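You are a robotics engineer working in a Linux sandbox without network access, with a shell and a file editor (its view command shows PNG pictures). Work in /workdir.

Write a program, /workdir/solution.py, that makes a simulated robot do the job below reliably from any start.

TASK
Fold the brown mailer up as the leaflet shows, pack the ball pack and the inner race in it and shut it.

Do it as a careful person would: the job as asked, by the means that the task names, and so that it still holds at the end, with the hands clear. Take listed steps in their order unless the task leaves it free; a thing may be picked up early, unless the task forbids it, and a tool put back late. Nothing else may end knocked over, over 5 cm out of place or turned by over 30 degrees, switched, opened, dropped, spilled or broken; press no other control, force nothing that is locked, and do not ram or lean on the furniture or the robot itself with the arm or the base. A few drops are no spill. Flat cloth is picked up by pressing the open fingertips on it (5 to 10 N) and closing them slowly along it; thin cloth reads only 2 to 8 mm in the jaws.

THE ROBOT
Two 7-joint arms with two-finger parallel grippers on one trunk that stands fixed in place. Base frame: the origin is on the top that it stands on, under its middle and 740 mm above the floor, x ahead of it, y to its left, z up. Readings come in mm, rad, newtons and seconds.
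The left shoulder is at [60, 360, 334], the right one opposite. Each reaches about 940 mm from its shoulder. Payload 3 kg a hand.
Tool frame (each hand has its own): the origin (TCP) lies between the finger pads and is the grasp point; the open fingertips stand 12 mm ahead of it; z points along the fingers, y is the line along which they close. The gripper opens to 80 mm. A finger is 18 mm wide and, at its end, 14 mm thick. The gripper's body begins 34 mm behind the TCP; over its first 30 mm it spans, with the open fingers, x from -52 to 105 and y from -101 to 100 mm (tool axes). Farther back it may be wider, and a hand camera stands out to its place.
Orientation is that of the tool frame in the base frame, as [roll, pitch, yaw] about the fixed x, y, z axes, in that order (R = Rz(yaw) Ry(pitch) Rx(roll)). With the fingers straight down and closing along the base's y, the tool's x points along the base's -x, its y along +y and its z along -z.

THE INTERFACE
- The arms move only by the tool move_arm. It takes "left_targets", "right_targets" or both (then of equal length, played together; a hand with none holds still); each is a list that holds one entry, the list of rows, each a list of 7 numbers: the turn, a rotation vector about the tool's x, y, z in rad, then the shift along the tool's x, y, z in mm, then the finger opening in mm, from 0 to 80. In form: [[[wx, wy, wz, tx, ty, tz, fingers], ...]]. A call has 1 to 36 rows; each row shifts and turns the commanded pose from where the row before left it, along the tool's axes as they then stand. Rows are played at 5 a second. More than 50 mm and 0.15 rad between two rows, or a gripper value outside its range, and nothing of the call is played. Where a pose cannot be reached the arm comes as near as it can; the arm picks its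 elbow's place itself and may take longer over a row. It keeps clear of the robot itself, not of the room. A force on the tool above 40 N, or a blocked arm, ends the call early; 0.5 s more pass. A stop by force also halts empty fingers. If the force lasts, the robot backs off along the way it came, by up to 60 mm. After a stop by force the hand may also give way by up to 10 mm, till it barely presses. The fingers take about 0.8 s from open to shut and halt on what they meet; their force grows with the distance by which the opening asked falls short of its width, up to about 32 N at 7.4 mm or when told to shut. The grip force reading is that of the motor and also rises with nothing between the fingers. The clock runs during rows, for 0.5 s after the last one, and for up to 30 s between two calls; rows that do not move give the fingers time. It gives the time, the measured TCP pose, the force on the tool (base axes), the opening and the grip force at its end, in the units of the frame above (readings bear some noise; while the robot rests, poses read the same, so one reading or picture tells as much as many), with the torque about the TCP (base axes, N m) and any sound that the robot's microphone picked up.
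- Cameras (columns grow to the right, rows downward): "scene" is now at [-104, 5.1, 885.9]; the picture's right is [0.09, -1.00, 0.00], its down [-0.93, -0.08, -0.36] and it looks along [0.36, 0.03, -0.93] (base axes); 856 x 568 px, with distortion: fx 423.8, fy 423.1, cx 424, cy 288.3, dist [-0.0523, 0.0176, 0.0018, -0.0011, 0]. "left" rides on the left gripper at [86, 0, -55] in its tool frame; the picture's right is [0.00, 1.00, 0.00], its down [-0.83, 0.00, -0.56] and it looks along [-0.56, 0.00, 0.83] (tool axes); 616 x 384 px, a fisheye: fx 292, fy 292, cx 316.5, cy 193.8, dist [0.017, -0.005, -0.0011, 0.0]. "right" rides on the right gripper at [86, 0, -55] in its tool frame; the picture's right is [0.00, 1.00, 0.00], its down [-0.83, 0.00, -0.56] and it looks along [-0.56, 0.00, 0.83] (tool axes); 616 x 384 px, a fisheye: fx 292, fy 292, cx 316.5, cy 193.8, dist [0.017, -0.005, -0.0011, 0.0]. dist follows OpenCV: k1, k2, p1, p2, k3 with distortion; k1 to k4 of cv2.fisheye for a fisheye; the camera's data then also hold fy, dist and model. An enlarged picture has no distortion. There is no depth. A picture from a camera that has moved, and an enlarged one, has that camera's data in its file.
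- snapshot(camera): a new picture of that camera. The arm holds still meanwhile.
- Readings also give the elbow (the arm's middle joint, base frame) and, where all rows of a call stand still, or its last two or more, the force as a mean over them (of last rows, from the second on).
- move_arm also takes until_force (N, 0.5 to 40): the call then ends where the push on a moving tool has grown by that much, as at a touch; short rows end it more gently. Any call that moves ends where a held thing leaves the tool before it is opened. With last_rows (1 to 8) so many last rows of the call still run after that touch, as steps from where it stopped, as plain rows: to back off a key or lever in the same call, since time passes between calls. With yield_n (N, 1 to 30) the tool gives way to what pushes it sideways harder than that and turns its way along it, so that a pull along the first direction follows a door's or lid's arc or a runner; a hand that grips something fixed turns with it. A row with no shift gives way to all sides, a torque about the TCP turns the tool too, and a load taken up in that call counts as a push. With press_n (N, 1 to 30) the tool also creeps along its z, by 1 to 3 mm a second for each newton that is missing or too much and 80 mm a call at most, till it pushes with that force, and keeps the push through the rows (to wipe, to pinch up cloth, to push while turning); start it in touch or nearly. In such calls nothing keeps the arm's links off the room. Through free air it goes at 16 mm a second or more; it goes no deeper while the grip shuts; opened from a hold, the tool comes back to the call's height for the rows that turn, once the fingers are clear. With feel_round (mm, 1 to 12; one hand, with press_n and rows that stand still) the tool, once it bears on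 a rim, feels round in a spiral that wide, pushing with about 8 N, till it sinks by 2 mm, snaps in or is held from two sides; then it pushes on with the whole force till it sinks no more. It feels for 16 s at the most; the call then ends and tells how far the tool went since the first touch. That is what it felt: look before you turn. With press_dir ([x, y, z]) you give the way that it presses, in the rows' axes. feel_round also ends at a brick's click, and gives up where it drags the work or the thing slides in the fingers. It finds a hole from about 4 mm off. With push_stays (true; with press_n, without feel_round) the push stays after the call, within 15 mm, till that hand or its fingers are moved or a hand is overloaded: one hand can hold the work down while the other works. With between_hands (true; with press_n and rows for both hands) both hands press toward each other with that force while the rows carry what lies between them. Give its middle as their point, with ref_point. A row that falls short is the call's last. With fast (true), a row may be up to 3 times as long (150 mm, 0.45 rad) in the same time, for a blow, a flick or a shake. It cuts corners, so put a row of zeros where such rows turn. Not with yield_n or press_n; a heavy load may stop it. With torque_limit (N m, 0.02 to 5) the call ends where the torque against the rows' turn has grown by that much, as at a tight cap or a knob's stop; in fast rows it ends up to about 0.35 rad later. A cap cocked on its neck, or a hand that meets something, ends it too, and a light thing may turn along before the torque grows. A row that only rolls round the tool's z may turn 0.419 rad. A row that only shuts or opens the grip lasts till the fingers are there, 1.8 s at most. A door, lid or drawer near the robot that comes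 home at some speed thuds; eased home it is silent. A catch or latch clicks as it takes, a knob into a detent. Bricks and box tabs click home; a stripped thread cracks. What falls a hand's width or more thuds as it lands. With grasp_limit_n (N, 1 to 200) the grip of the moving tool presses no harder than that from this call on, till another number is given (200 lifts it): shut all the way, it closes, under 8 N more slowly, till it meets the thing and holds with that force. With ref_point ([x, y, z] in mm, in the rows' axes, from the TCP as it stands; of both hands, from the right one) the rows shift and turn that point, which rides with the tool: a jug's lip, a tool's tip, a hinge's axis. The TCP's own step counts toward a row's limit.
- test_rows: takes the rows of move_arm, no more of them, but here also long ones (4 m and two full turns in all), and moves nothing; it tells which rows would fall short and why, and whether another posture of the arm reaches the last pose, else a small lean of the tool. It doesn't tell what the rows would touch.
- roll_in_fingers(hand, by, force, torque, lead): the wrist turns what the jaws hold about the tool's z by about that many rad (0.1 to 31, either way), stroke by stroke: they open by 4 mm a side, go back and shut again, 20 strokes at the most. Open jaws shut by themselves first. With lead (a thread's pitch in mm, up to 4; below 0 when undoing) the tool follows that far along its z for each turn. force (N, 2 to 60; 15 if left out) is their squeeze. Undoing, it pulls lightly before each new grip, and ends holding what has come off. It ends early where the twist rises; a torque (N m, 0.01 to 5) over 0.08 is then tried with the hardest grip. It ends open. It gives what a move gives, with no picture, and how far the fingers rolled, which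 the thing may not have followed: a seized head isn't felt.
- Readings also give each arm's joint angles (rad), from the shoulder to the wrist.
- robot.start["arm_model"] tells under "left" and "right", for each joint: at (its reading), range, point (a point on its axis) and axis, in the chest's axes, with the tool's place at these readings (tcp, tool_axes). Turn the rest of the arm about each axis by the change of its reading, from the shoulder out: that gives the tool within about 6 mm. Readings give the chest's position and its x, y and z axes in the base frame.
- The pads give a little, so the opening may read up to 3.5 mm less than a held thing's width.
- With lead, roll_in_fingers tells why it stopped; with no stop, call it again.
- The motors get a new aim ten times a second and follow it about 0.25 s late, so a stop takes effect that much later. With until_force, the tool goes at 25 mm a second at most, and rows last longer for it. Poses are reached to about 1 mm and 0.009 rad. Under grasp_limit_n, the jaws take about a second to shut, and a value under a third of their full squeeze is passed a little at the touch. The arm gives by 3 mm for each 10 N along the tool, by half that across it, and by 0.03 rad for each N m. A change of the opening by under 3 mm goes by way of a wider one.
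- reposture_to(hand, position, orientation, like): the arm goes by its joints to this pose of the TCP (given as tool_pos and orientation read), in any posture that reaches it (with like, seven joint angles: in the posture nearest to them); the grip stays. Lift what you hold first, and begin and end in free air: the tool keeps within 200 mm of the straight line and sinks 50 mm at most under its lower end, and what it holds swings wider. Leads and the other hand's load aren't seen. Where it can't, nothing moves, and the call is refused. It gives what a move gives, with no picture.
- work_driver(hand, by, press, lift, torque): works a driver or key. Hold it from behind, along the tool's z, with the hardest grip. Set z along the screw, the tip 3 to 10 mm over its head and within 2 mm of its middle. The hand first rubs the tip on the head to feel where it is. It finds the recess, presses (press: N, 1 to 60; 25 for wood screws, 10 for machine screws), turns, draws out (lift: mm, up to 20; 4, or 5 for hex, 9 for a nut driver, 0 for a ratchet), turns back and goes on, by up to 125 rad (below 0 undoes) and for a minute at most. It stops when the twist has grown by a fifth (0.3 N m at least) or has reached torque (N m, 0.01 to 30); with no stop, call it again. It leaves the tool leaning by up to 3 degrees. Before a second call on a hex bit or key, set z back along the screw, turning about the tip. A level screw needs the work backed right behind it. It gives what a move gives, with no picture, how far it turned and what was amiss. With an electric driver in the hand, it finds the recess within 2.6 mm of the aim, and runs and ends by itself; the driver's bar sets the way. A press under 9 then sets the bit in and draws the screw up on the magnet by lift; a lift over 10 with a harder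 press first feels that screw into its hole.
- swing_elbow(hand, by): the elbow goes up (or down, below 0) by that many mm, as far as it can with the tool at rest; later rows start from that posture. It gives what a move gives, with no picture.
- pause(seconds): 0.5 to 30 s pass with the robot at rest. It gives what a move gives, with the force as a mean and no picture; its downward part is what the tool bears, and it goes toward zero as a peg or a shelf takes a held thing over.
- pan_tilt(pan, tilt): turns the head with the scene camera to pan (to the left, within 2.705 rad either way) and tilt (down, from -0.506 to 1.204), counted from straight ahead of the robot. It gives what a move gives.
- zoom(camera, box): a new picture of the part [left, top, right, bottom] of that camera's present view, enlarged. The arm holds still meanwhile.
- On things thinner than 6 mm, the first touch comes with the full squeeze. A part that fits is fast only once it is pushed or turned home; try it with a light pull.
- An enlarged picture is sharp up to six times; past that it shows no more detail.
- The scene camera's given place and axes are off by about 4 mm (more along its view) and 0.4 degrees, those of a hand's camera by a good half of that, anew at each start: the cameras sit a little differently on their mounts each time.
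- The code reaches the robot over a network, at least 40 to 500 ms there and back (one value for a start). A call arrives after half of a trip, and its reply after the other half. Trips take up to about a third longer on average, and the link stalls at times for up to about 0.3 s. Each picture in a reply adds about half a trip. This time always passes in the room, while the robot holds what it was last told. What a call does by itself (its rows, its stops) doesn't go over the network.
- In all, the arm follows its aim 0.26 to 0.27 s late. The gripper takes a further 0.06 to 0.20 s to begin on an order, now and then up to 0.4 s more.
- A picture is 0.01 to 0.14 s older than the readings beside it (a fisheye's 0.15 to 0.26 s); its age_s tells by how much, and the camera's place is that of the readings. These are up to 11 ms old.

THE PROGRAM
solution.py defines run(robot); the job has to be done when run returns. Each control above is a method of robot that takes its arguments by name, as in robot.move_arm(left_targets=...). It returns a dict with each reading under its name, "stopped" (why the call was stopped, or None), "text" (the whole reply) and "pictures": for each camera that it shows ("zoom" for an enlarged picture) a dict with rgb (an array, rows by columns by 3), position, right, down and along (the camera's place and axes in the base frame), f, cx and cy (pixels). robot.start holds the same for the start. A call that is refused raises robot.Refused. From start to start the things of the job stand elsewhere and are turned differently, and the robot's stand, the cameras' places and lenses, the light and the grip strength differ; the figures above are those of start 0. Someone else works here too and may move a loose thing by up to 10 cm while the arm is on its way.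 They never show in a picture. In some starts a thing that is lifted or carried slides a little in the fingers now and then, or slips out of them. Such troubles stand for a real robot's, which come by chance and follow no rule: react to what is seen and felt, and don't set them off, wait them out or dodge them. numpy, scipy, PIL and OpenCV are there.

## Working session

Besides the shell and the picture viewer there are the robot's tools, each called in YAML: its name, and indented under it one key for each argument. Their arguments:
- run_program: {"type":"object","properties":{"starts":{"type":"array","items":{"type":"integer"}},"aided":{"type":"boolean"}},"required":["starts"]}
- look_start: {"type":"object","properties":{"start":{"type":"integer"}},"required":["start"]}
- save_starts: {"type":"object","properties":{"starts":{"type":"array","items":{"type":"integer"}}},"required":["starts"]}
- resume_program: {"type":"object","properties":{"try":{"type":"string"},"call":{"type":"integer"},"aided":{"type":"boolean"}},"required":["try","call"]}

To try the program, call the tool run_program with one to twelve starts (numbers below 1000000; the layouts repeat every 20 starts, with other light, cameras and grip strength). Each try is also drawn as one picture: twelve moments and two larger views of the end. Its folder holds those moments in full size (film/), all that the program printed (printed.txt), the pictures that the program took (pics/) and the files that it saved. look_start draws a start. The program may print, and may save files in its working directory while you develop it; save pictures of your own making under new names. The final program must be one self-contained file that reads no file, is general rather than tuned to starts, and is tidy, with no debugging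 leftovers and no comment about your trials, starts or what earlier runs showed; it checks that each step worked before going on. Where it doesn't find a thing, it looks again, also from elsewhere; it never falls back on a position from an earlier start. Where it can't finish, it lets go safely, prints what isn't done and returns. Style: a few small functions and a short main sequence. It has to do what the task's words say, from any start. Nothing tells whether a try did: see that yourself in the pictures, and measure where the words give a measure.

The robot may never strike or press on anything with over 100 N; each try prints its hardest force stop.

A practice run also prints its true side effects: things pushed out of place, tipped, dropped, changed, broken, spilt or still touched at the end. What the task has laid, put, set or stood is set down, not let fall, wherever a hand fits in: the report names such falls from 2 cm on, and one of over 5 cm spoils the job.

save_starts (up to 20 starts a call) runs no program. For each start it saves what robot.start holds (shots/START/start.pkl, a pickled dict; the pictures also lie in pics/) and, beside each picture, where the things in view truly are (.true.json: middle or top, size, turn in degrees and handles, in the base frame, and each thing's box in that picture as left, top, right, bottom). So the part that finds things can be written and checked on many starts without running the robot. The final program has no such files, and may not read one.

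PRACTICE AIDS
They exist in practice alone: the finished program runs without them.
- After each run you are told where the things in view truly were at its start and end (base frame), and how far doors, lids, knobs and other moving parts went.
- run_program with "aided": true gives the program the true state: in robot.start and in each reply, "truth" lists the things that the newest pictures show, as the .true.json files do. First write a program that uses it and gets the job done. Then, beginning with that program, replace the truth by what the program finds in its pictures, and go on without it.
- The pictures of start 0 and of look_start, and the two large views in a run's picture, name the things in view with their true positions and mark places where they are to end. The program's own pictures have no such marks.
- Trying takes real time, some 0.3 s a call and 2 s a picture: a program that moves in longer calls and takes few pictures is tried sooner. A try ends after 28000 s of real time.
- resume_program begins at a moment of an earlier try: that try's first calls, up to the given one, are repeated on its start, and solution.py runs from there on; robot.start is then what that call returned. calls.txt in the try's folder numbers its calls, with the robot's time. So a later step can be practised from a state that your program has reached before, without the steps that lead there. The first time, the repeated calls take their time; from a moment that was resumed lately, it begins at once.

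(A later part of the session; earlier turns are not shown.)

```bash
cd /workdir/dev; cat job.py main.py
```

```text
from eyes import *

FRONT, SIDE, HEIGHT, LID = 56.5, 93.0, 66.5, 110.5  # half depth, half width and height of the box, depth of its lid


def nudge(arms, box, side, degrees):
    """Pushes one side flap of the flat blank forward by its back edge, so that the blank swings about its other side."""
    hand, blank = -side, box.turned(180)
    edge, pivot = vec(-53.5, 178 * side, 0), vec(-68, -99 * side, 0)
    start = blank.point(edge - 18 * X)
    axes = lean(hand * np.interp(abs(start[1]), [100, 180], [0, 25]), 40)
    tip = fingertip(axes, -Z) - 2.1 * Z
    start = start - tip
    arms.prepare(hand, (start + vec(170, 0, 130), axes), (start, axes), (start + 200 * X, axes))
    arms.go(hand, (start + 30 * Z, axes, 0), (start + 3 * Z, axes), (start + 3 * Z, axes))
    sag = (arms.aim[hand][0] - arms.pose(hand)[0]) * Z
    way = [blank.point(pivot + rot(Z, -side * a) @ (edge - 5 * X - pivot)) - tip for a in np.linspace(0, degrees, 2 + int(degrees / 3))]
    arms.go(hand, (start + sag + Z, axes), *[(p + sag, axes) for p in (start, *way)], step=9, jolts=5)
    across = max(side * arms.aim[hand][0][1], 0)
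    arms.go(hand, arms.shifted(hand, -6, 0, 12), arms.shifted(hand, 60, 0.7 * across * hand, 190))
    arms.rest(hand)


def hold_down(arms, hand, box, point, axes, force, opening=60):
    """Bears on the card with both fingertips."""
    p, axes = box.pose(point, axes)
    p = p - fingertip(axes, -Z)
    arms.prepare(hand, (p + 130 * Z, axes), (p, axes))
    arms.go(hand, (p + 100 * Z, axes, opening), (p + 5 * Z, axes))
    arms.touch_down(hand, 9)
    arms.press(hand, force)


def lift_off(arms, hand):
    arms.holding.discard(hand)
    arms.go(hand, arms.shifted(hand, 0, 0, 12), arms.shifted(hand, 0, 0, 115))


def raise_front_wall(arms, box):
    """One hand holds the blank down; the other gets under the wall where it juts out over the table's edge and swings it over."""
    def behind(angle):
        axes = lean(33 * hand + 0.7 * blank.heading, np.interp(angle, [30, 108], [85, 60]))
        swing = blank.axes @ rot(Y, -angle)
        spot = blank.point(FRONT, 79 * hand, 1.5) + swing @ vec(55, 0, -1.5)
        return spot - fingertip(axes, swing @ vec(-0.2, 0, 1)), axes

    blank = box.turned(180)
    hand = max(NAME, key=lambda h: blank.point(110, 76 * h, 0)[0])
    hold_down(arms, -hand, blank, (-10, 40 * hand, 3), lean(10 * hand, -10), 24)
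    p, axes = behind(0)
    arms.prepare(hand, (p + vec(60, 40 * hand, 130), axes), *map(behind, range(0, 109, 27)))
    arms.go(hand, (p + vec(45, 30 * hand, -10), axes, 0), (p - 8 * Z, axes))
    arms.go(hand, *map(behind, range(0, 109, 4)))
    p, axes = behind(48)
    arms.go(hand, *map(behind, range(100, 40, -8)), (p + vec(50, 30 * hand, 20), axes))
    lift_off(arms, -hand)
    arms.go(hand, arms.shifted(hand, 0, 0, 110))
    arms.rest(hand, -hand)


def places(box, goals):
    """Places in small steps from the box's through the goals."""
    way = [box]
    for goal in goals:
        last, turn = way[-1], (goal.heading - way[-1].heading + 180) % 360 - 180
        count = 1 + int(max(abs(turn) / 4, np.linalg.norm(goal.at - last.at) / 10))
        way += [Place(*(last.at + k * (goal.at - last.at))[:2], last.heading + k * turn) for k in np.arange(1, count + 1) / count]
    return way


def way_out(box, hand, axes):
    """From just over the walls up and forward, clear of the open lid."""
    p = box.point(-55, -60 * hand * box.axes[0, 0], 265)
    return [(p, axes), (p + vec(115, 0, 55), axes)]


def grip_front_wall(arms, eyes, hand, offset, tilt, *goals):
    """Grips the front wall, offset from its middle, in a posture that suits the goals. A leaning wall comes upright in the fingers."""
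    slant = np.clip(88 - eyes.seen["front"], 0, 35)
    height = 39 if tilt < 0 and "back" in eyes.folds else 16 + 23 * np.cos(np.radians(slant))
    box = Place(*eyes.box.point((4.5 - height) * np.tan(np.radians(slant)), 0, 0)[:2], eyes.box.heading)
    way = [place.pose((-FRONT, offset * hand, height), lean(-90 * hand, tilt)) for place in places(box, goals)]
    (p, axes), (last, last_axes) = way[0], way[-1]
    clear = p - 0.35 * slant * box.axes[:, 0]
    before, after = [(clear + 150 * Z, axes)], [(last + 85 * Z, last_axes)]
    if "back" in eyes.folds:
        before, after = way_out(eyes.box, hand, axes)[::-1], after + way_out(goals[-1], hand, last_axes)
    arms.prepare(hand, *before, (clear + 80 * Z, axes), *way[::2], *after)
    arms.go(hand, *before, (clear + 80 * Z, axes, 56), (clear + 10 * Z, axes), (p, axes), (p, axes))
    arms.go(hand, (p, axes, 26), (p + slant / 7.1 * Z, axes, 0), step=1)
    if not 1 < arms.fingers(hand, 0) < 6:
        raise Failed("the front wall is not in the fingers")
    arms.go(hand, (vec(*p[:2], arms.pose(hand)[0][2] - 1), axes))
    arms.holding.add(hand)
    eyes.box = box


def slide(arms, eyes, hand, *goals):
    """Takes the gripped box through the goals."""
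    p, axes = eyes.box.local(arms.aim[hand][0]), eyes.box.axes.T @ arms.aim[hand][1]
    arms.go(hand, *[place.pose(p + Z, axes) for place in places(eyes.box, goals)], goals[-1].pose(p, axes))
    eyes.box = goals[-1]


def let_go(arms, hand):
    arms.holding.discard(hand)
    p, axes = arms.pose(hand)
    arms.go(hand, *[(p + Z, axes, 70)] * 6)


def leave_at(arms, eyes, hand, *goals):
    slide(arms, eyes, hand, *goals)
    let_go(arms, hand)
    arms.go(hand, arms.shifted(hand, 0, 0, 85), *way_out(eyes.box, hand, arms.aim[hand][1]) * ("back" in eyes.folds))
    arms.rest(hand)


def move_box(arms, eyes, hand, offset, tilt, *goals):
    grip_front_wall(arms, eyes, hand, offset, tilt, *goals)
    leave_at(arms, eyes, hand, *goals)


def raise_back_wall(arms, box):
    """The right hand holds the blank down; the left swings the lid up and presses the back wall right over, so that it stays upright."""
    def behind(angle, radius=135, y=118):
        swing, axes = rot(Y, -angle), lean(np.interp(angle, [80, 126], [70, 20]), np.interp(angle, [80, 126, 150], [85, 48, 30]))
        spot = vec(FRONT, y, 1.5) + swing @ vec(radius, 0, -1.5)
        return box.pose(spot - fingertip(axes, swing @ Z), axes)

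    hold_down(arms, RIGHT, box, (-24, 10, 3), lean(14, 0), 18)
    over = [*map(behind, range(30, 131, 4)), behind(130, 120, 60), behind(128, 57, 15)]
    p, axes = behind(0)
    arms.prepare(LEFT, (p + vec(50, 30, 140), axes), behind(0), *over[::5], over[-1])
    arms.go(LEFT, (p + vec(30, 40, -18), axes, 0), (p - 18 * Z, axes))
    arms.go(LEFT, *map(behind, range(0, 89, 4)), *map(behind, range(84, 29, -6)))
    lift_off(arms, RIGHT)
    hold_down(arms, RIGHT, box, (0, -198, 3), lean(90, 0), 26, 72)
    arms.go(LEFT, *over, step=12)
    for deepest in 167, 173:
        flat = [behind(angle, 57 - (angle - 130) / 15, 15) for angle in np.linspace(130, deepest, 28)]
        arms.go(LEFT, *flat, *flat[-1:] * 8)
        arms.go(LEFT, behind(140, 57, 15), behind(128, 57, 15), step=2)
    arms.go(LEFT, *over[:9:-1], step=12)
    arms.go(LEFT, arms.shifted(LEFT, 30, 15, 0), arms.shifted(LEFT, 60, 15, 110))
    lift_off(arms, RIGHT)
    arms.rest(LEFT, RIGHT)


def fold_flap(arms, hand, box, end, crease, height, roll, gap):
    """Sweeps an ear or a wing round, then pinches it back on its panel so that it stays in. end: 1 at the back, -1 at the front."""
    def at(inward, y, opening=0, roll=0):
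        """Puts the middle of the fingertips there, counted from the crease."""
        axes = rot(Y, -roll) @ lean(90 * hand, 70)
        return (*box.pose(vec(end * (FRONT - inward), (crease + y) * hand, height) - 12 * axes[:, 2], axes), opening)

    arms.go(hand, at(-52, 100), at(-52, 70), at(-50, 40))
    arms.go(hand, at(0, 40), at(33, 37), at(36, 20), at(35, 8), step=9)
    arms.go(hand, at(20, 8, 28, roll), at(3, 8, 66, roll), at(3, 8, 66, roll), at(3, -14.5, 66, roll), step=9)
    arms.go(hand, *[at(3, -14.5, opening, roll) for opening in (55, 44, 33, 24, gap, gap, gap)])
    arms.go(hand, at(3, -14.5, 30, roll), at(3, -14.5, 50, roll), at(3, 30, 50, roll), at(3, 100, 0, roll), step=20)


def fold_ears(arms, hand, box):
    arms.prepare(hand, *[box.pose((x, y * hand, z), lean(90 * hand, 70)) for x, y, z in ((-70, 215, 150), (-55, 85, 43), (105, 140, 43))])
    fold_flap(arms, hand, box, -1, 89.5, 38, 0, 10.5)
    fold_flap(arms, hand, box, 1, 89.5, 38, 15, 13)
    arms.go(hand, arms.shifted(hand, 0, 0, 90))


def fold_wing(arms, hand, box):
    arms.prepare(hand, *[box.pose((x, y * hand, z), lean(90 * hand, 70)) for x, y, z in ((105, 215, 190), (105, 135, 126), (20, 80, 126))])
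    fold_flap(arms, hand, box, 1, 82.5, 122, 0, 5)
    arms.go(hand, arms.shifted(hand, 0, 0, 70))


def right_back_wall(arms, hand, box):
    """Pushes the back wall upright, so that its ear does not hold the side wall's top up."""
    axes = lean(72 * hand, 70)
    spots = (100, 215, 150), (100, 180, 40), (72, 78, 40), (FRONT - 2, 78, 40)
    way = [box.pose(vec(x, y * hand, z) - fingertip(axes, -X), axes) for x, y, z in spots]
    arms.prepare(hand, *way)
    arms.go(hand, (*way[1], 0), way[2])
    arms.go(hand, *way[3:] * 3, way[2], step=2)
    arms.go(hand, *way[1::-1])


def straddle(hand, box, y, z, tilt=0, opening=80):
    """The pose over a side wall that puts the middle of the inner fingertip at y, z."""
    axes = rot(X, -hand * tilt) @ DOWN
    return (*box.pose(vec(-6, y * hand, z) - axes @ vec(0, -(7 + opening / 2) * hand, 12), axes), opening)


def roll_side(arms, hand, box):
    """Gets under the flat side flap, stands its outer wall up and rolls its inner wall over the ears."""
    def under(angle):
        spot = vec(0, SIDE, 1.5) + rot(X, angle) @ vec(0, np.interp(angle, [30, 90], [123, 112]), -9)
        return at(*spot[1:], np.interp(angle, [0, 50, 95], [50, 50, 0]), np.interp(angle, [50, 90], [0, 80]))

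    at = partial(straddle, hand, box)
    arms.prepare(hand, at(270, 110, 50, 0), at(250, -20, 50, 0), under(0), under(45), under(90), at(50, 80), at(76, 32, 0, 11), at(170, 210))
    arms.go(hand, at(250, -20, 50, 0), at(217, -20, 50, 0), at(217, -14, 50, 0))
    arms.go(hand, *map(under, range(-4, 96, 4)))
    arms.go(hand, at(85, 113), at(70, 105), at(58, 92), at(52, 78), at(50, 64), step=7)


def gather_side(arms, hand, box):
    """Takes a rolled side flap, which may have sprung open, between the fingers and stands it up."""
    def tipped(angle, off=0):
        return at(*(vec(0, SIDE, 1.5) + rot(X, -angle) @ vec(0, 42 - SIDE, 58.5 + off))[1:], angle, 46)

    at = partial(straddle, hand, box)
    arms.prepare(hand, tipped(55, 130), tipped(55), tipped(0), at(76, 32, 0, 11), at(170, 210))
    arms.go(hand, tipped(55, 40), *map(tipped, range(55, -1, -5)), step=20)


def seat_side(arms, hand, box):
    """Pinches the inner wall to the outer one and presses its tabs into the slots."""
    at = partial(straddle, hand, box)
    arms.go(hand, at(52, 50, 0, 70), at(54, 36, -2, 52), at(57, 26, -4, 36), step=7)
    arms.go(hand, at(66, 26, -4, 23), at(74, 26, -4, 14), at(80, 26, -4, 7), step=2)
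    arms.go(hand, *[at(80, 26, -4, 0)] * 4)
    arms.go(hand, at(79, 26, 0, 6.5), at(79, 16, 0, 6.5), step=1)
    arms.fingers(hand, 0)
    arms.fingers(hand, 24)
    arms.go(hand, at(62, 32, 0, 40), at(62, 32, 0, 40), at(62, 130, 0, 40), at(180, 210, 0, 40))


def lock_side(first_move, arms, hand, box):
    """Rolls a side in till both its tabs have clicked."""
    for move in first_move, gather_side:
        if arms.clicks < 2:
            right_back_wall(arms, hand, box)
            move(arms, hand, box)
            seat_side(arms, hand, box)


def from_foot(item):
    """The hand on the item's side, and the item's distance and direction from that arm's foot."""
    hand = LEFT if item.at[1] > 0 else RIGHT
    x, y, _ = item.at - FOOT * (1, hand, 1)
    return hand, np.hypot(x, y), np.degrees(np.arctan2(y, x))


def around(item, axes, above=0):
    """The pose that has the pads on an item's middle and the fingertips clear of the table, or that much higher."""
    return item.point(0, 0, 9 - 2 * abs(axes[2, 0]) + above - fingertip(axes, -Z)[2]) - axes[:, 2] * (5, 5, 0), axes


def choose_grip(arms, name, item):
    """Azimuth and pitch of the most upright grip that leaves the arm room."""
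    def way(azimuth, pitch):
        return [around(item, lean(azimuth, pitch), above) for above in (130, 0)]

    hand, _, direction = from_foot(item)
    tried = []
    for pitch in 12, 25, 40, 55:
        for azimuth in direction + np.arange(-75, 76, 15):
            skew = abs((item.heading - azimuth + 45) % 90 - 45) * (name == PACK)
            if skew < 26:
                tried.append((arms.plan(hand, way(azimuth, pitch), 24)[1] - skew / 3 - abs(azimuth) / 20, azimuth, pitch))
        if max(tried)[0] > 8:
            break
    for _, *grip in sorted(tried, reverse=True)[:8]:
        if arms.reaches(hand, way(*grip)):
            return grip
    raise Failed(f"the {name} is out of reach")


def carry(arms, eyes, name, axes, way, later=()):
    """Grips an item and sets it down at the end of a way."""
    item = eyes.items[name]
    hand = from_foot(item)[0]
    arms.prepare(hand, around(item, axes, 130), around(item, axes), *way, *later)
    for above in 80, 25:
        arms.go(hand, *[(*around(item, axes, above), 80)] * 3, step=25)
        item = eyes.item_below(hand, name)
    arms.go(hand, around(item, axes, 25))
    if arms.go(hand, around(item, axes), step=5, until_force=8):
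        raise Failed("something is under the fingers")
    width = arms.fingers(hand, 0)
    if not 30 < width < 70:
        raise Failed(f"the {name} is not in the fingers")
    arms.holding.add(hand)
    arms.go(hand, around(item, axes, 14), *way[:-1], step=25, jolts=0.5)
    arms.go(hand, way[-1], step=3, jolts=0.5)
    arms.holding.discard(hand)
    arms.fingers(hand, width + 7)
    eyes.items[name] = Place(*way[-1][0][:2], 0)


def park(arms, eyes, name, azimuth, pitch, y):
    """Takes an item round the arm's foot and sets it down near the table's edge, y to the side, where a steeper hand can take it."""
    hand, distance, direction = from_foot(eyes.items[name])
    _, far, goal = from_foot(Place(min(arms.edge - 40, 345), y * hand, 0))
    stops = [(np.clip(distance, 165, far), k, 14) for k in (0.75, 0.5, 0.25, 0)] + [(far, 0, 12), (far, 0, 0.5)]
    way = []
    for radius, k, above in stops:
        spot = FOOT * (1, hand, 1) + radius * rot(Z, goal + k * (direction - goal))[:, 0]
        way.append(around(Place(*spot[:2], 0), lean(goal + k * (azimuth - goal), pitch), above))
    carry(arms, eyes, name, lean(azimuth, pitch), way)
    arms.go(hand, (*arms.aim[hand], 80), *[arms.shifted(hand, 0, 0, z) for z in (0, 0, 50)], arms.shifted(hand, 60, -20 * hand, 150))
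    arms.rest(hand)


def lay_in(arms, eyes, name, azimuth, pitch, y):
    """Carries an item low over the table to the box, lifts it over the side wall and sets it down at y."""
    box, hand = eyes.box, from_foot(eyes.items[name])[0]
    way = [box.pose((10, 195 * hand, 48), lean(0, 8))]
    way += [box.pose((-15, *spot), DOWN) for spot in ((150 * hand, 113), (y, 113), (y, 47), (y, 37))]
    out = box.pose((-15, y, 120), DOWN), *way_out(box, hand, way[-1][1])
    carry(arms, eyes, name, lean(azimuth, pitch), way, out)
    arms.go(hand, *out)
    arms.rest(hand)


def on_lid(box, angle, along, out, turn):
    """A point of the lid, closed by angle, and the axes of a hand that closes across the lid's crease, turned forward by turn."""
    return box.pose(vec(FRONT, 0, HEIGHT) + rot(Y, -angle) @ vec(out, 0, along), rot(Y, -turn) @ lean(-90, 0))


def crease_tuck(arms, hand, box):
    """Grips the upright tuck and bends it forward."""
    way = [on_lid(box, 0, LID + 48 * np.cos(a), -48 * np.sin(a), np.degrees(a)) for a in np.radians(np.linspace(0, 88, 15))]
    p, axes = way[0]
    arms.prepare(hand, (p + 70 * Z, axes), *way[::7], on_lid(box, 0, LID + 10, -110, 88))
    arms.go(hand, (p + 40 * Z, axes, 50), (p, axes))
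    if not 1 < arms.fingers(hand, 0) < 6:
        raise Failed("the tuck is not in the fingers")
    arms.holding.add(hand)
    arms.go(hand, *way, *way[-1:] * 3)
    arms.holding.discard(hand)
    arms.go(hand, *way[-2:6:-1])
    arms.fingers(hand, 40)
    arms.go(hand, arms.shifted(hand, -60 * arms.aim[hand][1][:, 2]))
    arms.rest(hand)


def shut_lid(arms, hand, box, start):
    """Takes the tuck's crease between the fingers, leads the tuck in behind the front wall, pushes the lid home and squares the wall."""
    def at(angle, along, out, opening, turn=None):
        """Puts the inner edge of the rear fingertip there."""
        p, axes = on_lid(box, angle, along, out, angle if turn is None else turn)
        return p - axes @ vec(0, opening / 2, 12), axes, opening

    wedge = [at(start, LID + 2 + 43 * np.cos(a), 60 - 43 * np.sin(a), 46) for a in np.radians(np.linspace(10, 90, 11))]
    wedge += [at(start, 103, 13, 42), at(start, 97, 7, 36), at(start, 96, 1.5, 30)]
    swing = [at(angle, 96, 1.5, 30) for angle in np.linspace(start, 64, 17)]
    home = [at(64 + k / 2, 96, 1.5, 30, 64 - 4 * k) for k in range(1, 17)] + [at(angle, 96, 1.5, 30, 0) for angle in range(74, 93)]
    square = [at(92, 96, 1.5, 38, turn) for turn in range(0, 26, 5)] + [at(92, 96, out, 38, 25) for out in (0.5, -0.5, -1.5, -2.5)]
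    square += [at(92, 96, -2.5, opening, 25) for opening in (34, 30, 26, 22, 18, 14, 10, 10, 10, 10, 14, 18, 22, 26, 30)]
    arms.prepare(hand, at(start, 215, 52, 46), wedge[-1], swing[8], swing[-1], home[-1])
    arms.go(hand, at(start, 170, 52, 46))
    for way in wedge, swing, home, square:
        arms.go(hand, *way, step=7)
    arms.go(hand, arms.shifted(hand, 0, 0, 20), step=3)
    arms.go(hand, arms.shifted(hand, 0, 0, 170))
    arms.rest(hand)


def back_off(arms, hand):
    """Opens a hand that is down at the work and takes it up and away."""
    if arms.pose(hand)[0][2] < 280:
        let_go(arms, hand)
        p, axes = arms.shifted(hand, -70 * arms.aim[hand][1][:, 2])
        arms.go(hand, (p, axes), (vec(max(p[0], 270), p[1], max(p[2], 290 if abs(p[1]) < 200 else 180)), axes))


def set_down(arms, hand):
    if arms.opening[hand] == 0 and arms.read(hand, "finger_gap") > 25:
        arms.touch_down(hand, arms.pose(hand)[0][2] - 10, 4)


def withdraw(arms):
    """Sets down what is held, lets go and brings the hands to rest."""
    for hand in sorted(NAME, key=lambda h: h in arms.holding):
        for move in set_down, back_off, Arms.rest:
            with suppress(Failed, arms.robot.Refused):
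                move(arms, hand)
from job import *

# Each step looks first. It returns True where nothing is left to do, and else acts, to be called again.


def survey(arms, eyes):
    arms.rest(LEFT, RIGHT)
    eyes.survey()
    return True


def item_aside(arms, eyes, name):
    item = eyes.item(name)
    if abs(item.at[1]) > 325:
        return True
    park(arms, eyes, name, *choose_grip(arms, name, item), 345)


def front_wall_up(arms, eyes):
    """Walks the flat blank forward till its front wall juts out over the table's edge, and raises that."""
    box = eyes.card({}, {"front": 53})
    if eyes.seen.get("front", 0) > 35:
        return True
    askew, short = box.turned(180).heading, arms.edge - 130 - box.point(68, 0, 0)[0]
    beyond = np.clip((np.degrees(short / 99) - abs(askew)) / 2, 0, 24)
    if short < 18 and abs(askew) < 9:
        raise_front_wall(arms, box)
    else:
        nudge(arms, box, LEFT if askew > 0 else RIGHT, abs(askew) + (beyond if beyond > 5 else 2 * beyond))


def blank_round(arms, eyes):
    """Turns the blank round by its front wall, so that the lid juts out in turn."""
    box, x = eyes.card(), arms.edge - 80
    if abs(box.heading) < 12:
        return True
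    end = np.interp(arms.edge, [350, 400, 450], [265, 294, 320])
    goals = Place(x, 0, 170), Place(x, -30, 135), Place(x, -70, 90), Place(x - 10, -30, 45), Place(end, 0, 12), Place(end, 285 - 0.8 * end, 0)
    move_box(arms, eyes, RIGHT, 42, -10, *[goal for goal in goals if goal.heading < box.heading % 360])


def back_wall_up(arms, eyes):
    box = eyes.card({"back": 5}, {"back": 45}, {"back": 90, ("back ear", LEFT): -35, ("back ear", RIGHT): -35})
    if eyes.seen["back"] > 82:
        return True
    raise_back_wall(arms, box)


def home(arms, y=0):
    """Where the box is left between the steps."""
    return Place(min(arms.edge - 52, 335), y, 0)


def astray(box, goal):
    return np.linalg.norm(box.at - goal.point(5, 0, 0)) > 15 or abs(box.heading - goal.heading) > 8


def at_side(arms, eyes, hand, offset, tilt, work):
    """One hand holds the box by its front wall, with a side over the table's edge, while the other works there."""
    station = Place(arms.edge - 48, np.interp(arms.edge, [350, 400], [-15, 5]) * hand, -28 * hand)
    grip_front_wall(arms, eyes, -hand, offset, tilt, station, home(arms))
    slide(arms, eyes, -hand, station)
    try:
        work(arms, hand, station)
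    except (Failed, arms.robot.Refused) as trouble:
        print(f"{NAME[hand]} hand: {trouble}")
        back_off(arms, hand)
    arms.rest(hand)
    leave_at(arms, eyes, -hand, home(arms))


def ears_in(arms, eyes, hand):
    front, back = ("front ear", hand), ("back ear", hand)
    eyes.card(*[{front: a, back: b} for a in (84, 0) for b in (84, -35)], side=hand)
    if min(eyes.folds[front], eyes.folds[back]) > 0:
        return True
    eyes.card()
    at_side(arms, eyes, hand, 25, 10, fold_ears)


def side_locked(arms, eyes, hand):
    outer, top, inner = ("outer", hand), ("top", hand), ("inner", hand)
    eyes.card({outer: 0, top: 0, inner: 0}, {outer: 45, top: 0, inner: 0}, {outer: 51, top: 38, inner: 65},
              {outer: 90, top: 82, inner: 98, "front": 88})
    if eyes.folds[outer] < 90:
        arms.clicks = 0
    if arms.clicks >= 2:
        return True
    if astray(eyes.box, home(arms)):
        move_box(arms, eyes, -hand, 25, 10, home(arms))
    else:
        at_side(arms, eyes, hand, 64, -10, partial(lock_side, gather_side if eyes.folds[top] else roll_side))


def item_in(arms, eyes, name, other):
    box, item = eyes.card(), eyes.item(name)
    if np.all(abs(box.local(item.at)[:2]) < (FRONT, SIDE)):
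        return True
    hand = from_foot(item)[0]
    clear_of_item = home(arms, -hand * np.clip(230 - abs(item.at[1]), 0, 130))
    if astray(box, clear_of_item):
        return move_box(arms, eyes, hand, 25, 10, clear_of_item)
    azimuth, pitch = choose_grip(arms, name, item)
    if pitch > 25:
        park(arms, eyes, name, azimuth, pitch, 250)
    else:
        lay_in(arms, eyes, name, azimuth, pitch, -27 * np.sign(box.local(eyes.items[other].at)[1]))


def wing_in(arms, eyes, hand):
    eyes.card({("wing", hand): 0}, {("wing", hand): 93})
    if eyes.seen["wing", hand] > 82:
        return True
    at_side(arms, eyes, hand, 8, -10, fold_wing)


def box_sideways(arms, eyes):
    if abs(eyes.card().heading - 115) < 12:
        return True
    move_box(arms, eyes, RIGHT, 8, -10, Place(min(arms.edge - 55, 320), 0, 115))


def tuck_creased(arms, eyes):
    crease_tuck(arms, RIGHT, eyes.card())
    return True


def lid_shut(arms, eyes):
    box = eyes.card({"lid": 0, "tuck": 35}, {"lid": 50, "tuck": 65}, {"lid": 90, "tuck": 88})
    if eyes.seen["lid"] > 85:
        return True
    shut_lid(arms, RIGHT, box, np.clip(eyes.seen["lid"], 0, 60) * (eyes.folds["lid"] > 0))


STEPS = [("find the mailer", survey),
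         ("move the inner race aside", item_aside, RACE),
         ("move the ball pack aside", item_aside, PACK),
         ("raise the front wall", front_wall_up),
         ("turn the blank round", blank_round),
         ("raise the back wall", back_wall_up),
         ("fold the left ears in", ears_in, LEFT),
         ("fold the right ears in", ears_in, RIGHT),
         ("lock the left side wall", side_locked, LEFT),
         ("lock the right side wall", side_locked, RIGHT),
         ("pack the inner race", item_in, RACE, PACK),
         ("pack the ball pack", item_in, PACK, RACE),
         ("fold the right wing", wing_in, RIGHT),
         ("fold the left wing", wing_in, LEFT),
         ("turn the box", box_sideways),
         ("crease the tuck", tuck_creased),
         ("shut the lid", lid_shut)]


def achieve(arms, eyes, what, step, *arguments):
    """Calls a step till it finds nothing left to do. Returns whether it came to that."""
    for _ in range(10):
        try:
            if step(arms, eyes, *arguments):
                return True
        except (Failed, arms.robot.Refused) as trouble:
            print(f"{what}: {trouble}")
            withdraw(arms)
    return False


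def run(robot):
    arms = Arms(robot)
    eyes = Eyes(arms)
    for done, step in enumerate(STEPS):
        if not achieve(arms, eyes, *step):
            print("Not done:", "; ".join(what for what, *_ in STEPS[done:]))
            return
    print("The mailer is folded, packed and shut.")
```

```bash
cd /workdir/dev; cat vision.py eyes.py
```

```text
from core import *


def project(picture, points):
    """Where points of the base frame lie in a picture."""
    x, y, z = np.moveaxis((points - vec(*picture["position"])) @ np.transpose([picture[a] for a in ("right", "down", "along")]), -1, 0)
    k = picture.get("dist", np.zeros(5))
    if picture.get("model") == "fisheye":
        r = np.hypot(x, y) + 1e-9
        t = np.arctan2(r, z)
        u, v = np.stack([x, y]) * t / r * np.polyval([*k[::-1], 1], t * t)
    else:
        x, y = x / z, y / z
        r2 = x * x + y * y
        gain = 1 + k[0] * r2 + k[1] * r2 ** 2
        u, v = x * gain + 2 * k[2] * x * y + k[3] * (r2 + 2 * x * x), y * gain + k[2] * (r2 + 2 * y * y) + 2 * k[3] * x * y
    return np.stack([u * picture["f"] + picture["cx"], v * picture.get("fy", picture["f"]) + picture["cy"]], -1)


def grid(xs, ys, z=0):
    return np.stack(np.meshgrid(xs, ys, [z], indexing="ij"), -1)[:, :, 0]


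def top_view(picture, image, points):
    """What an image of the picture shows at a grid of points."""
    return cv2.remap(np.float32(image), np.float32(project(picture, points)), None, cv2.INTER_LINEAR)


def mirrored(half):
    return half + [(x, -y) for x, y in half[::-1]]


def slab(outline, *heights):
    """Points round the rim of a flat solid."""
    sides = zip(outline, np.roll(outline, -1, 0))
    rim = np.vstack([np.linspace(a, b, 1 + int(np.linalg.norm(b - a) / 9), endpoint=False) for a, b in sides])
    return np.array([(*p, z) for z in heights for p in rim])


def card_panels():
    """name: (parent, the way it juts out, its crease's distance that way, outline). x points from the front wall to the lid."""
    panels = {"base": (None, X, 0, mirrored([(-56.5, 93), (56.5, 93)])),
              "front": ("base", -X, 56.5, mirrored([(-56.5, 90), (-122.5, 90)])),
              "back": ("base", X, 56.5, mirrored([(56.5, 90), (121.5, 90)])),
              "lid": ("back", X, 121.5, mirrored([(121.5, 82.5), (232, 82.5)])),
              "tuck": ("lid", X, 232, mirrored([(232, 77.5), (271, 77.5), (281, 74.5), (288, 68), (291, 58)]))}
    ear = [(60, 89.5), (60, 143), (104, 143), (119, 118), (120, 89.5)]
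    sides = {"front ear": ("front", 89.5, [(-x, y) for x, y in ear]), "back ear": ("back", 89.5, ear),
             "outer": ("base", 93, [(-58.5, 93), (-58.5, 158), (58.5, 158), (58.5, 93)]),
             "top": ("outer", 158, [(-56, 158), (-56, 165), (56, 165), (56, 158)]),
             "inner": ("top", 165, [(-54, 165), (-51.5, 230), (51.5, 230), (54, 165)]),
             "wing": ("lid", 82.5, [(125, 82.5), (127, 97), (135, 111), (150, 126), (171, 138), (206, 138), (227, 82.5)])}
    for side in NAME:
        for name, (parent, crease, outline) in sides.items():
            panels[name, side] = (parent if parent in panels else (parent, side), side * Y, crease, [(x, side * y) for x, y in outline])
    return {name: (*panel[:3], slab(panel[3], -1.5, 1.5)) for name, panel in panels.items()}


PANELS = card_panels()
SPRINGY = {"front": 10, "back": 15, "lid": 6, "tuck": 15, ("wing", LEFT): 15, ("wing", RIGHT): 15}


def card_solids(box, folds):
    """The corners of each panel, in the base frame; folds gives the creases' angles."""
    frames, solids = {None: (box.at + 1.5 * Z, box.axes)}, []
    for name, (parent, way, crease, outline) in PANELS.items():
        origin, axes = frames[parent]
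        turn = axes @ rot(np.cross(way, Z), folds[name]) if folds.get(name) else axes
        frames[name] = origin + (axes - turn) @ way * crease, turn
        solids.append(frames[name][0] + outline @ turn.T)
    return solids


def balanced(picture):
    """The picture's colours, with the grey table as 1, 1, 1."""
    table = top_view(picture, picture["rgb"], grid(range(60, 380, 8), range(-480, 480, 8))).reshape(-1, 3)
    table = table[table.min(1) > 8]
    table = table[table.sum(1) <= np.percentile(table.sum(1), 45)]
    return cv2.GaussianBlur(picture["rgb"].astype(np.float32), (0, 0), 0.7) / np.median(table, 0)


def warmth(picture):
    red, _, blue = np.moveaxis(balanced(picture), 2, 0)
    return (red - blue) / (red + blue + 0.2)


def brown(picture):
    """1 where the picture is brown, -1 where it is not."""
    return np.clip((warmth(picture) - 0.13) / 0.06, -1, 1)


def silhouette(picture, solids):
    shape = np.zeros(picture["rgb"].shape[:2], np.uint8)
    for solid in solids:
        cv2.fillConvexPoly(shape, cv2.convexHull(np.round(16 * project(picture, solid)).astype(np.int32)), 255, cv2.LINE_AA, 4)
    return shape


def distances(marks):
    """How many pixels each point lies outside the part where the marks are over zero."""
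    fine = np.uint8(cv2.resize(np.float32(marks), None, fx=3, fy=3) > 0)
    outside, inside = (cv2.distanceTransform(part, cv2.DIST_L2, 5) for part in (1 - fine, fine))
    return cv2.resize(outside - inside, marks.shape[::-1], interpolation=cv2.INTER_AREA) / 3


def sample(image, pixels, beyond=50):
    return map_coordinates(image, pixels.T[::-1], float, order=1, cval=beyond)


def match_rims(marks, views, spreads):
    """The changes v, of about the given spreads, that lay the rims of views(v), pairs of picture and solids, on the rims of the marks."""
    fields, count = [distances(part) for part in marks], len(spreads)
    spreads = np.hstack([spreads, [0.7] * len(marks)])

    def misses(v):
        parts = zip(fields, views(v[:count]), rims, v[count:])
        return np.hstack([sample(field, project(picture, np.vstack(solids)[rim])) + blur for field, (picture, solids), rim, blur in parts])

    v = 0 * spreads
    for width in 16, 6, 2, 1.2:
        rims = [sample(cv2.blur(silhouette(picture, solids), (5, 5)), project(picture, np.vstack(solids)), 255) < 200 for picture, solids in views(v[:count])]
        v = least_squares(lambda v: np.hstack([width * np.tanh(misses(v) / width), v / spreads]), v, x_scale=spreads, ftol=1e-3, max_nfev=12).x
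    return v[:count], np.mean(abs(misses(v)) < 2)


def moved(place, v):
    return Place(*place.at[:2] + v[:2], place.heading + v[2])


def remounted(picture, v):
    """The picture with its camera shifted (mm) and turned (degrees) along its own axes."""
    axes = np.transpose([picture[a] for a in ("right", "down", "along")])
    right, down, along = (axes @ rot(v[3:], 1)).T
    return {**picture, "position": picture["position"] + axes @ v[:3], "right": right, "down": down, "along": along}


def square(place, span, cell, z=0):
    return place.at + grid(*[np.arange(-span, span + 1, cell)] * 2, z)


def search(picture, marks, solids_at, near, turns, span, cell):
    """The place on the table, within span of near, where a thing covers the marks best."""
    points = square(near, span, cell)
    seen, found = top_view(picture, marks, points), []
    for turn in turns:
        shape = top_view(picture, silhouette(picture, solids_at(near.turned(turn))) / 255, points)
        _, score, _, spot = cv2.minMaxLoc(cv2.filter2D(seen, -1, shape, borderType=cv2.BORDER_CONSTANT))
        found.append((score * (1 - abs(turn) / 2000), *points[spot[::-1]][:2], near.heading + turn))
    return Place(*max(found)[1:])


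def find_card(picture, folds, box):
    """How many brown pixels the card covers, the share of its rim that agrees, its place and its folds, with the springy ones measured."""
    def state(v):
        return moved(box, v), {**folds, **{name: folds[name] + by for name, by in zip(free, v[3:])}}

    marks, free = brown(picture), [name for name in SPRINGY if name in folds]
    for turns in range(-180, 180, 12), range(-15, 16, 3):
        box = search(picture, marks, lambda place: card_solids(place, folds), box, turns, 390, 6)
    v, share = match_rims([marks], lambda v: [(picture, card_solids(*state(v)))], [30, 30, 15] + [SPRINGY[name] for name in free])
    return np.sum(marks * silhouette(picture, card_solids(*state(v)))) / 255, share, *state(v)


def calibrate(scene, hand_pictures, box):
    """How the scene camera and the hand's camera sit on their mounts, from pictures of the flat blank."""
    def views(v):
        solids = card_solids(moved(box, v), {})
        return [(remounted(scene, v[3:9]), solids)] + [(remounted(picture, v[9:]), solids) for picture in hand_pictures]

    v, _ = match_rims([brown(picture) for picture in (scene, *hand_pictures)], views, [30, 30, 15] + 2 * [3, 3, 4, 0.3, 0.3, 0.3])
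    return v[3:9], v[9:]


def find_edge(pictures):
    """The x of the table's front edge, where the brightness steps along a straight line."""
    points, steps = grid(np.arange(330, 480), np.arange(-400, 400, 3)), 0
    for picture in pictures:
        light = top_view(picture, np.log(balanced(picture).mean(2) + 0.1), points)
        clear = cv2.erode(np.uint8(top_view(picture, brown(picture), points) < 0), np.ones((5, 5)))
        steps += (np.clip(np.gradient(light, axis=0), -0.08, 0.08) * clear).sum(1)
    return points[np.argmax(np.convolve(steps, np.ones(3), "same")), 0, 0]


def open_table(points):
    """Which points lie on the table, clear of the mast and of the arms' feet."""
    x, y, _ = np.moveaxis(points, -1, 0)
    return (x > -30) & (x < 450) & (abs(y) < 515) & (np.hypot(x, y) > 90) & (np.hypot(x - 45, abs(y) - 360) > 125)


def lens_field(picture):
    """The pixels that are well inside a fisheye's round field."""
    rows, columns = np.indices(picture["rgb"].shape[:2])
    return np.hypot(columns - picture["cx"], rows - picture["cy"]) < (picture["f"] if picture.get("model") == "fisheye" else np.inf)


def find_race(picture, near, span):
    """How clearly a dark hole in a grey ring shows within span of near, and its place."""
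    points = square(near, span, 1.5, 20)
    light = top_view(picture, np.log(balanced(picture).mean(2) + 0.1), points)
    tinted = top_view(picture, abs(warmth(picture)) > 0.15, points)
    x, y = np.mgrid[-21:22:1.5, -21:22:1.5]
    radius, sector = np.hypot(x, y), np.floor(np.arctan2(y, x) / np.pi * 4) % 8

    def mean(image, part):
        return cv2.filter2D(image, -1, part / part.sum(), borderType=cv2.BORDER_CONSTANT)

    ring = np.min([mean(light - tinted, (abs(radius - 15) < 4) & (sector == k)) for k in range(8)], 0)
    hole = np.max([mean(light, (radius < 7.5) & (sector // 2 == k)) for k in range(4)], 0)
    in_view = mean(top_view(picture, lens_field(picture), points), radius < 21) > 0.99
    _, score, _, spot = cv2.minMaxLoc((ring - hole) * in_view * open_table(points))
    return score, Place(*points[spot[::-1]][:2], 0)


def find_pack(picture, near, span):
    """How clearly the blue carton with its white label shows within span of near, and its place."""
    def solids(place):
        return [place.at + slab(mirrored([(-27, 19), (27, 19)]), 0, 19) @ place.axes.T]

    blue, points = np.clip((-warmth(picture) - 0.2) / 0.08, -1, 1), square(near, span, 3, 15)
    _, area, _, spot = cv2.minMaxLoc(cv2.blur(top_view(picture, blue > 0, points), (15, 15)) * open_table(points))
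    pack = Place(*points[spot[::-1]][:2], 0)
    if area < 0.2:
        return 0, pack
    around = silhouette(picture, [square(pack, 48, 96, 15).reshape(-1, 3)]) > 0
    white = np.minimum(balanced(picture).min(2) - 1.7, -brown(picture))
    marks = np.where(around, np.clip(np.maximum(blue, white), -1, 1), -1)
    pack = search(picture, marks, solids, pack, range(-90, 90, 15), 60, 2)
    v, share = match_rims([marks], lambda v: [(picture, solids(moved(pack, v)))], [10, 10, 15])
    return share, moved(pack, v)
from vision import *

RACE, PACK = "inner race", "ball pack"
FINDERS = {RACE: find_race, PACK: find_pack}
OUTLOOKS = [(LEFT, 350, 310, 340), (RIGHT, 350, -310, 340), (RIGHT, 280, -40, 430), (LEFT, 330, 170, 400), (RIGHT, 330, -170, 400)]


class Eyes:
    """Keeps what has been seen: how the cameras sit, the card's place and folds, and the items' places."""

    def __init__(self, arms):
        self.arms, self.robot, self.mounts, self.overview = arms, arms.robot, {}, None
        self.box, self.folds, self.seen, self.items = Place(250, 0, 180), {}, {}, {}

    def corrected(self, camera, picture):
        return remounted(picture, self.mounts.get(camera, np.zeros(6)))

    def scene(self):
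        corners = project(self.overview, grid((40 if self.folds else -60, 700), (-330, 330)).reshape(-1, 3))
        corners = np.clip(corners, 0, self.overview["rgb"].shape[1::-1]).astype(int)
        reply = self.robot.zoom(camera="scene", box=[*corners.min(0).tolist(), *corners.max(0).tolist()])
        return self.corrected("scene", reply["pictures"]["zoom"])

    def from_hand(self, hand):
        self.robot.pause(seconds=0.5)
        return self.corrected(NAME[hand], self.robot.snapshot(camera=NAME[hand])["pictures"][NAME[hand]])

    def from_above(self, hand, x, y, z, azimuth=0):
        axes = lean(azimuth, 36)
        self.arms.prepare(hand, (vec(x, y, z) - axes @ vec(86, 0, -55), axes))
        return self.from_hand(hand)

    def views(self, near, by_hand=False):
        """The scene camera's picture, then pictures that the hands take, the nearest first."""
        if not by_hand:
            yield self.scene()
        for hand, *where in sorted(OUTLOOKS, key=lambda outlook: np.hypot(*(outlook[1:3] - near[:2]))):
            picture = self.from_above(hand, *where)
            self.arms.rest(hand)
            yield picture

    def survey(self):
        """Finds the flat blank, and by it how the cameras sit; then the table's edge."""
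        self.robot.pan_tilt(pan=0, tilt=1.15)
        self.overview, self.mounts = self.robot.snapshot(camera="scene")["pictures"]["scene"], {}
        blank, scene = self.card(), self.scene()
        closer = [self.from_above(RIGHT, *where) for where in ((320, -200, 340), (300, 70, 340), (320, 0, 360, 180))]
        self.arms.rest(RIGHT)
        self.mounts["scene"], self.mounts["right"] = calibrate(scene, closer, blank)
        self.arms.edge = find_edge([self.corrected("scene", scene)] + [self.corrected("right", picture) for picture in closer])

    def card(self, *changes, side=0):
        """The card's place. Of the changes to its folds, the one that it shows is kept. With side, a hand looks from there."""
        choices = [{**self.folds, **change} for change in changes or [{}]]
        for picture in self.views(self.box.point(0, 300 * side, 0), by_hand=side != 0):
            fits = [(*find_card(picture, folds, self.box), folds) for folds in choices]
            _, share, *state = max(fits, key=lambda fit: fit[0])
            if share > 0.65:
                self.box, self.seen, self.folds = state
                return self.box
        raise Failed("the mailer is not to be seen")

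    def item(self, name):
        middle = Place(200, 0, 0)
        for picture in self.views(self.items.get(name, middle).at):
            score, place = FINDERS[name](picture, middle, 540)
            if score > 0.75:
                self.items[name] = place
                return place
        raise Failed(f"the {name} is not to be seen")

    def item_below(self, hand, name):
        """The item's place as the hand over it sees it."""
        score, place = FINDERS[name](self.from_hand(hand), self.items[name], 60)
        if score < 0.33 or np.linalg.norm(place.at - self.items[name].at) > 20:
            raise Failed(f"the {name} is not under the hand")
        self.items[name] = place
        return place
```

```bash
cd /workdir/dev; cat lg.sh; cat spy.py; cat x4.py; ls ../runs/060_start76 ../runs/060_start76/pics | head -30; grep -n "STEP\|ITEM" ../runs/060_start76/printed.txt | head -80
```

```text
#!/bin/bash
# lg.sh [from] [to] : log of the newest run (Q=1 keeps joint angles)
d=${D:-$(ls -d /workdir/runs/* | tail -1)}; echo $d; sed -n "${1:-1},${2:-\$}p" $d/log.txt | { [ -n "$Q" ] && cat || sed 's/ \[[-0-9.,]*\]//'; } | sed 's/stopped in //; s/the force on the tool//; s/ move / /; s/  */ /g' | cut -c1-260
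import sys,os,traceback,json,time
import numpy as np
import lib
np.set_printoptions(precision=1,suppress=True,linewidth=200)
SH={'front wall':'F','back wall':'B','lid':'L','tuck':'T','tuck flap':'T','front ear':'fe','back ear':'be','outer wall':'o','wall top':'t','inner wall':'i','lid wing':'w'}
def brief(r):
    if not r.get('truth'): return ''
    T=lib.truth(r); out=[]
    for n,t in T.items():
        if 'now' in t and abs(t['now'])>=2.5:
            w=n.split(); out.append((w[0][0]+SH.get(' '.join(w[1:]),n) if w[0] in('left','right') else SH.get(n,n))+'%.0f'%t['now'])
    b=T.get('base')
    return ' '.join(out)+(' @%.0f,%.0f,%.0f y%.0f t%.0f'%(*b['centre'],b['yaw']%360,b['tilt']) if b else '')
def log(*a):
    with open('log.txt','a') as o: print(*a,file=o)
SKIP=('go','send','fingers','prepare','rest','run','achieve','<module>','<lambda>','<listcomp>','<genexpr>','<dictcomp>','touch_down','press')
def stack(file): return [x for x in traceback.extract_stack() if x.filename==file and x.name not in SKIP]
class Spy:
    chunk=0
    def __init__(s,robot,file): s.r=robot; s.start=robot.start; s.n=0; s.k=0; s.Refused=robot.Refused; s.file=file; s.last=s.moved=robot.start
    def __getattr__(s,name):
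        f=getattr(s.r,name)
        if name=='test_rows': return f
        def call(**kw):
            keys=[k for k in kw if k.endswith('_targets')]
            if name=='move_arm' and s.chunk and len(kw[keys[0]][0])>s.chunk and 'until_force' not in kw:
                for i in range(0,len(kw[keys[0]][0]),s.chunk):
                    r=call(**{**kw,**{k:[kw[k][0][i:i+s.chunk]] for k in keys}})
                    if r['stopped']: break
                return r
            st=stack(s.file)
            try: r=f(**kw)
            except s.Refused as e: log('REFUSED',name,st[-1].name if st else '',e); raise
            s.n+=1; s.last=r
            if 'left_joint angles' in r: s.moved=r
            hs=[h for h in ('left','right') if h+'_targets' in kw or kw.get('hand')==h]
            t=' '.join('%s p%s F%s g%.1f %s'%(h[0],np.round(r[h+'_tool_pos'],1).tolist(),str(np.round(r[h+'_force']).astype(int).tolist())+('T%.2f'%np.linalg.norm(r[h+'_wrist_torque']) if np.linalg.norm(r.get(h+'_wrist_torque',0))>0.15 else ''),r[h+'_finger_gap'],np.round(r[h+'_joint angles'],1).tolist() if name!='move_arm' else '') for h in hs).replace(', ',',')
            if name=='move_arm':
                for h in hs:
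                    if r[h+'_gripper_force']>1.5: t+=' G%.0f'%r[h+'_gripper_force']
            txt=r.get('text','') or ''
            snd=[l[:200] for l in txt.split('\n') if l.strip() and not l.startswith(('time','left_','right_','chest','head pan','stopped','truth','{','[',' ','left joints','right joints','stops so far')) and name not in('snapshot','zoom')]
            if name in('snapshot','zoom'):
                pic=r['pictures']['zoom' if name=='zoom' else kw['camera']]; s.k+=1; t='look%03d'%s.k
                lib.save(t+'.png',pic['rgb'])
                meta={k:(v.tolist() if hasattr(v,'tolist') else v) for k,v in pic.items() if k!='rgb'}
                meta.update(tag='/'.join(x.name for x in st),camera=kw['camera'],zoom=kw.get('box'),truth=r.get('truth'),state=s.state())
                json.dump(meta,open(t+'.json','w'))
            if name!='pause': log(s.n,'%.0f'%r.get('time',0),name[:4],'%s:%s'%(st[-1].name[:12],st[-1].lineno) if st else '',t,(r.get('stopped') or '')[:75],*snd,'|',brief(r))
            return r
        return call
    def state(s): return {}
def wrap(G):
    run,Eyes,achieve=G['run'],G['Eyes'],G['achieve']; file=achieve.__code__.co_filename
    card,item,below,survey=Eyes.card,Eyes.item,Eyes.item_below,Eyes.survey
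    def nm(k): return k if isinstance(k,str) else ('l' if k[1]>0 else 'r')+k[0].replace(' ear','e').replace('front','f').replace('back','b')[:2]
    def card2(s,*ch,**k):
        b=card(s,*ch,**k); r=s.robot.last; e=''
        try:
            B=lib.fitbox(r,lib.PIV); e=np.r_[b.at[:2]-B.o[:2],(b.heading-np.degrees(np.arctan2(B.R[1,0],B.R[0,0])))%360-180]
        except Exception: pass
        log('  CARD',b.at[:2],'%.1f'%b.heading,'err',e,'share %.2f'%getattr(s,'share',0),' '.join('%s%.0f'%(nm(k),v) for k,v in s.seen.items() if v)); return b
    def rep(s,name,p):
        t=lib.truth(s.robot.last).get(name) if s.robot.last.get('truth') else None
        log('  ITEM',name,p.at[:2],'%.0f'%p.heading,'err',t and (p.at-t['centre'])[:2],t and t['yaw']); return p
    def survey2(s):
        s.robot.state=lambda:dict(mounts={k:v.tolist() for k,v in s.mounts.items()},box=[*s.box.at[:2],s.box.heading],folds=repr(s.folds))
        survey(s); log('  SURVEY edge',s.arms.edge,s.mounts)
    Eyes.card=card2; Eyes.item=lambda s,n:rep(s,n,item(s,n)); Eyes.item_below=lambda s,h,n:rep(s,n,below(s,h,n)); Eyes.survey=survey2
    def achieve2(arms,eyes,what,*a):
        log('==',what); return achieve(arms,eyes,what,*a)
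    G['achieve']=achieve2
    def pr(*a,**k): log('  PRINT',*a); print(*a,**k)
    G['print']=pr
    def run2(robot):
        spy=Spy(robot,file); run(spy)
    return run2
_done=set()
def once(k):
    if k in _done: return False
    _done.add(k); spy.log('  FAULT',k); return True
_seat=seat_side
def seat_side(arms,hand,box):
    if hand==LEFT and once('skip seat'): return arms.go(hand,straddle(hand,box,62,130,0,80),straddle(hand,box,180,210,0,40))
    if hand==RIGHT and once('fail seat'): raise Failed('made up')
    _seat(arms,hand,box)
_lay=lay_in
def lay_in(arms,eyes,name,azimuth,pitch,y):
    if once('near '+name):
        hand=from_foot(eyes.items[name])[0]; goal=Place(eyes.box.at[0],hand*(150 if hand>0 else 185),0); ax=lean(90*hand,10) if hand>0 else lean(90*hand,10)
        ax=lean(-90*hand,-10)
        carry(arms,eyes,name,lean(azimuth,pitch),[around(Place(goal.at[0],hand*260,0),lean(-45*hand,0),14),around(goal,lean(-80*hand,0),60),around(goal,lean(-80*hand,0),0.5)] if 0 else [around(Place(goal.at[0],hand*215,0),lean(0,8),14),around(Place(goal.at[0],hand*215,0),lean(0,8),0.5)])
        arms.go(hand,(*arms.aim[hand],80),arms.shifted(hand,0,0,0),arms.shifted(hand,0,0,0),arms.shifted(hand,0,0,70))
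        p=arms.aim[hand][0]; ax=lean(0,8)
        arms.go(hand,(vec(p[0],hand*280,90),ax,0),(vec(p[0],hand*280,20),ax)); arms.go(hand,(vec(p[0],hand*203,20),ax),step=6); arms.go(hand,arms.shifted(hand,0,20*hand,0),arms.shifted(hand,0,60*hand,150))
        return arms.rest(hand)
    _lay(arms,eyes,name,azimuth,pitch,y)
_go=Arms.go
def go(s,hand,*stops,**k):
    import traceback
    names=[x.name for x in traceback.extract_stack()]
    if 'shut_lid' in names and len(stops)==35 and once('lid'): raise Failed('made up')
    if 'fold_wing' in names and len(stops)==7 and once('wing'): raise Failed('made up')
    return _go(s,hand,*stops,**k)
Arms.go=go
def shove(arms,eyes):
    eyes.card(); move_box(arms,eyes,LEFT,25,10,Place(home(arms).at[0]-30,20,12)); return True
STEPS.insert(8,('shove',shove))
../runs/060_start76:
calls.txt
film
film.png
log.txt
look001.json
look001.png
look002.json
look002.png
look003.json
look003.png
look004.json
look004.png
look005.json
look005.png
look006.json
look006.png
look007.json
look007.png
look008.json
look008.png
look009.json
look009.png
look010.json
look010.png
look011.json
look011.png
look012.json
look012.png
look013.json
```

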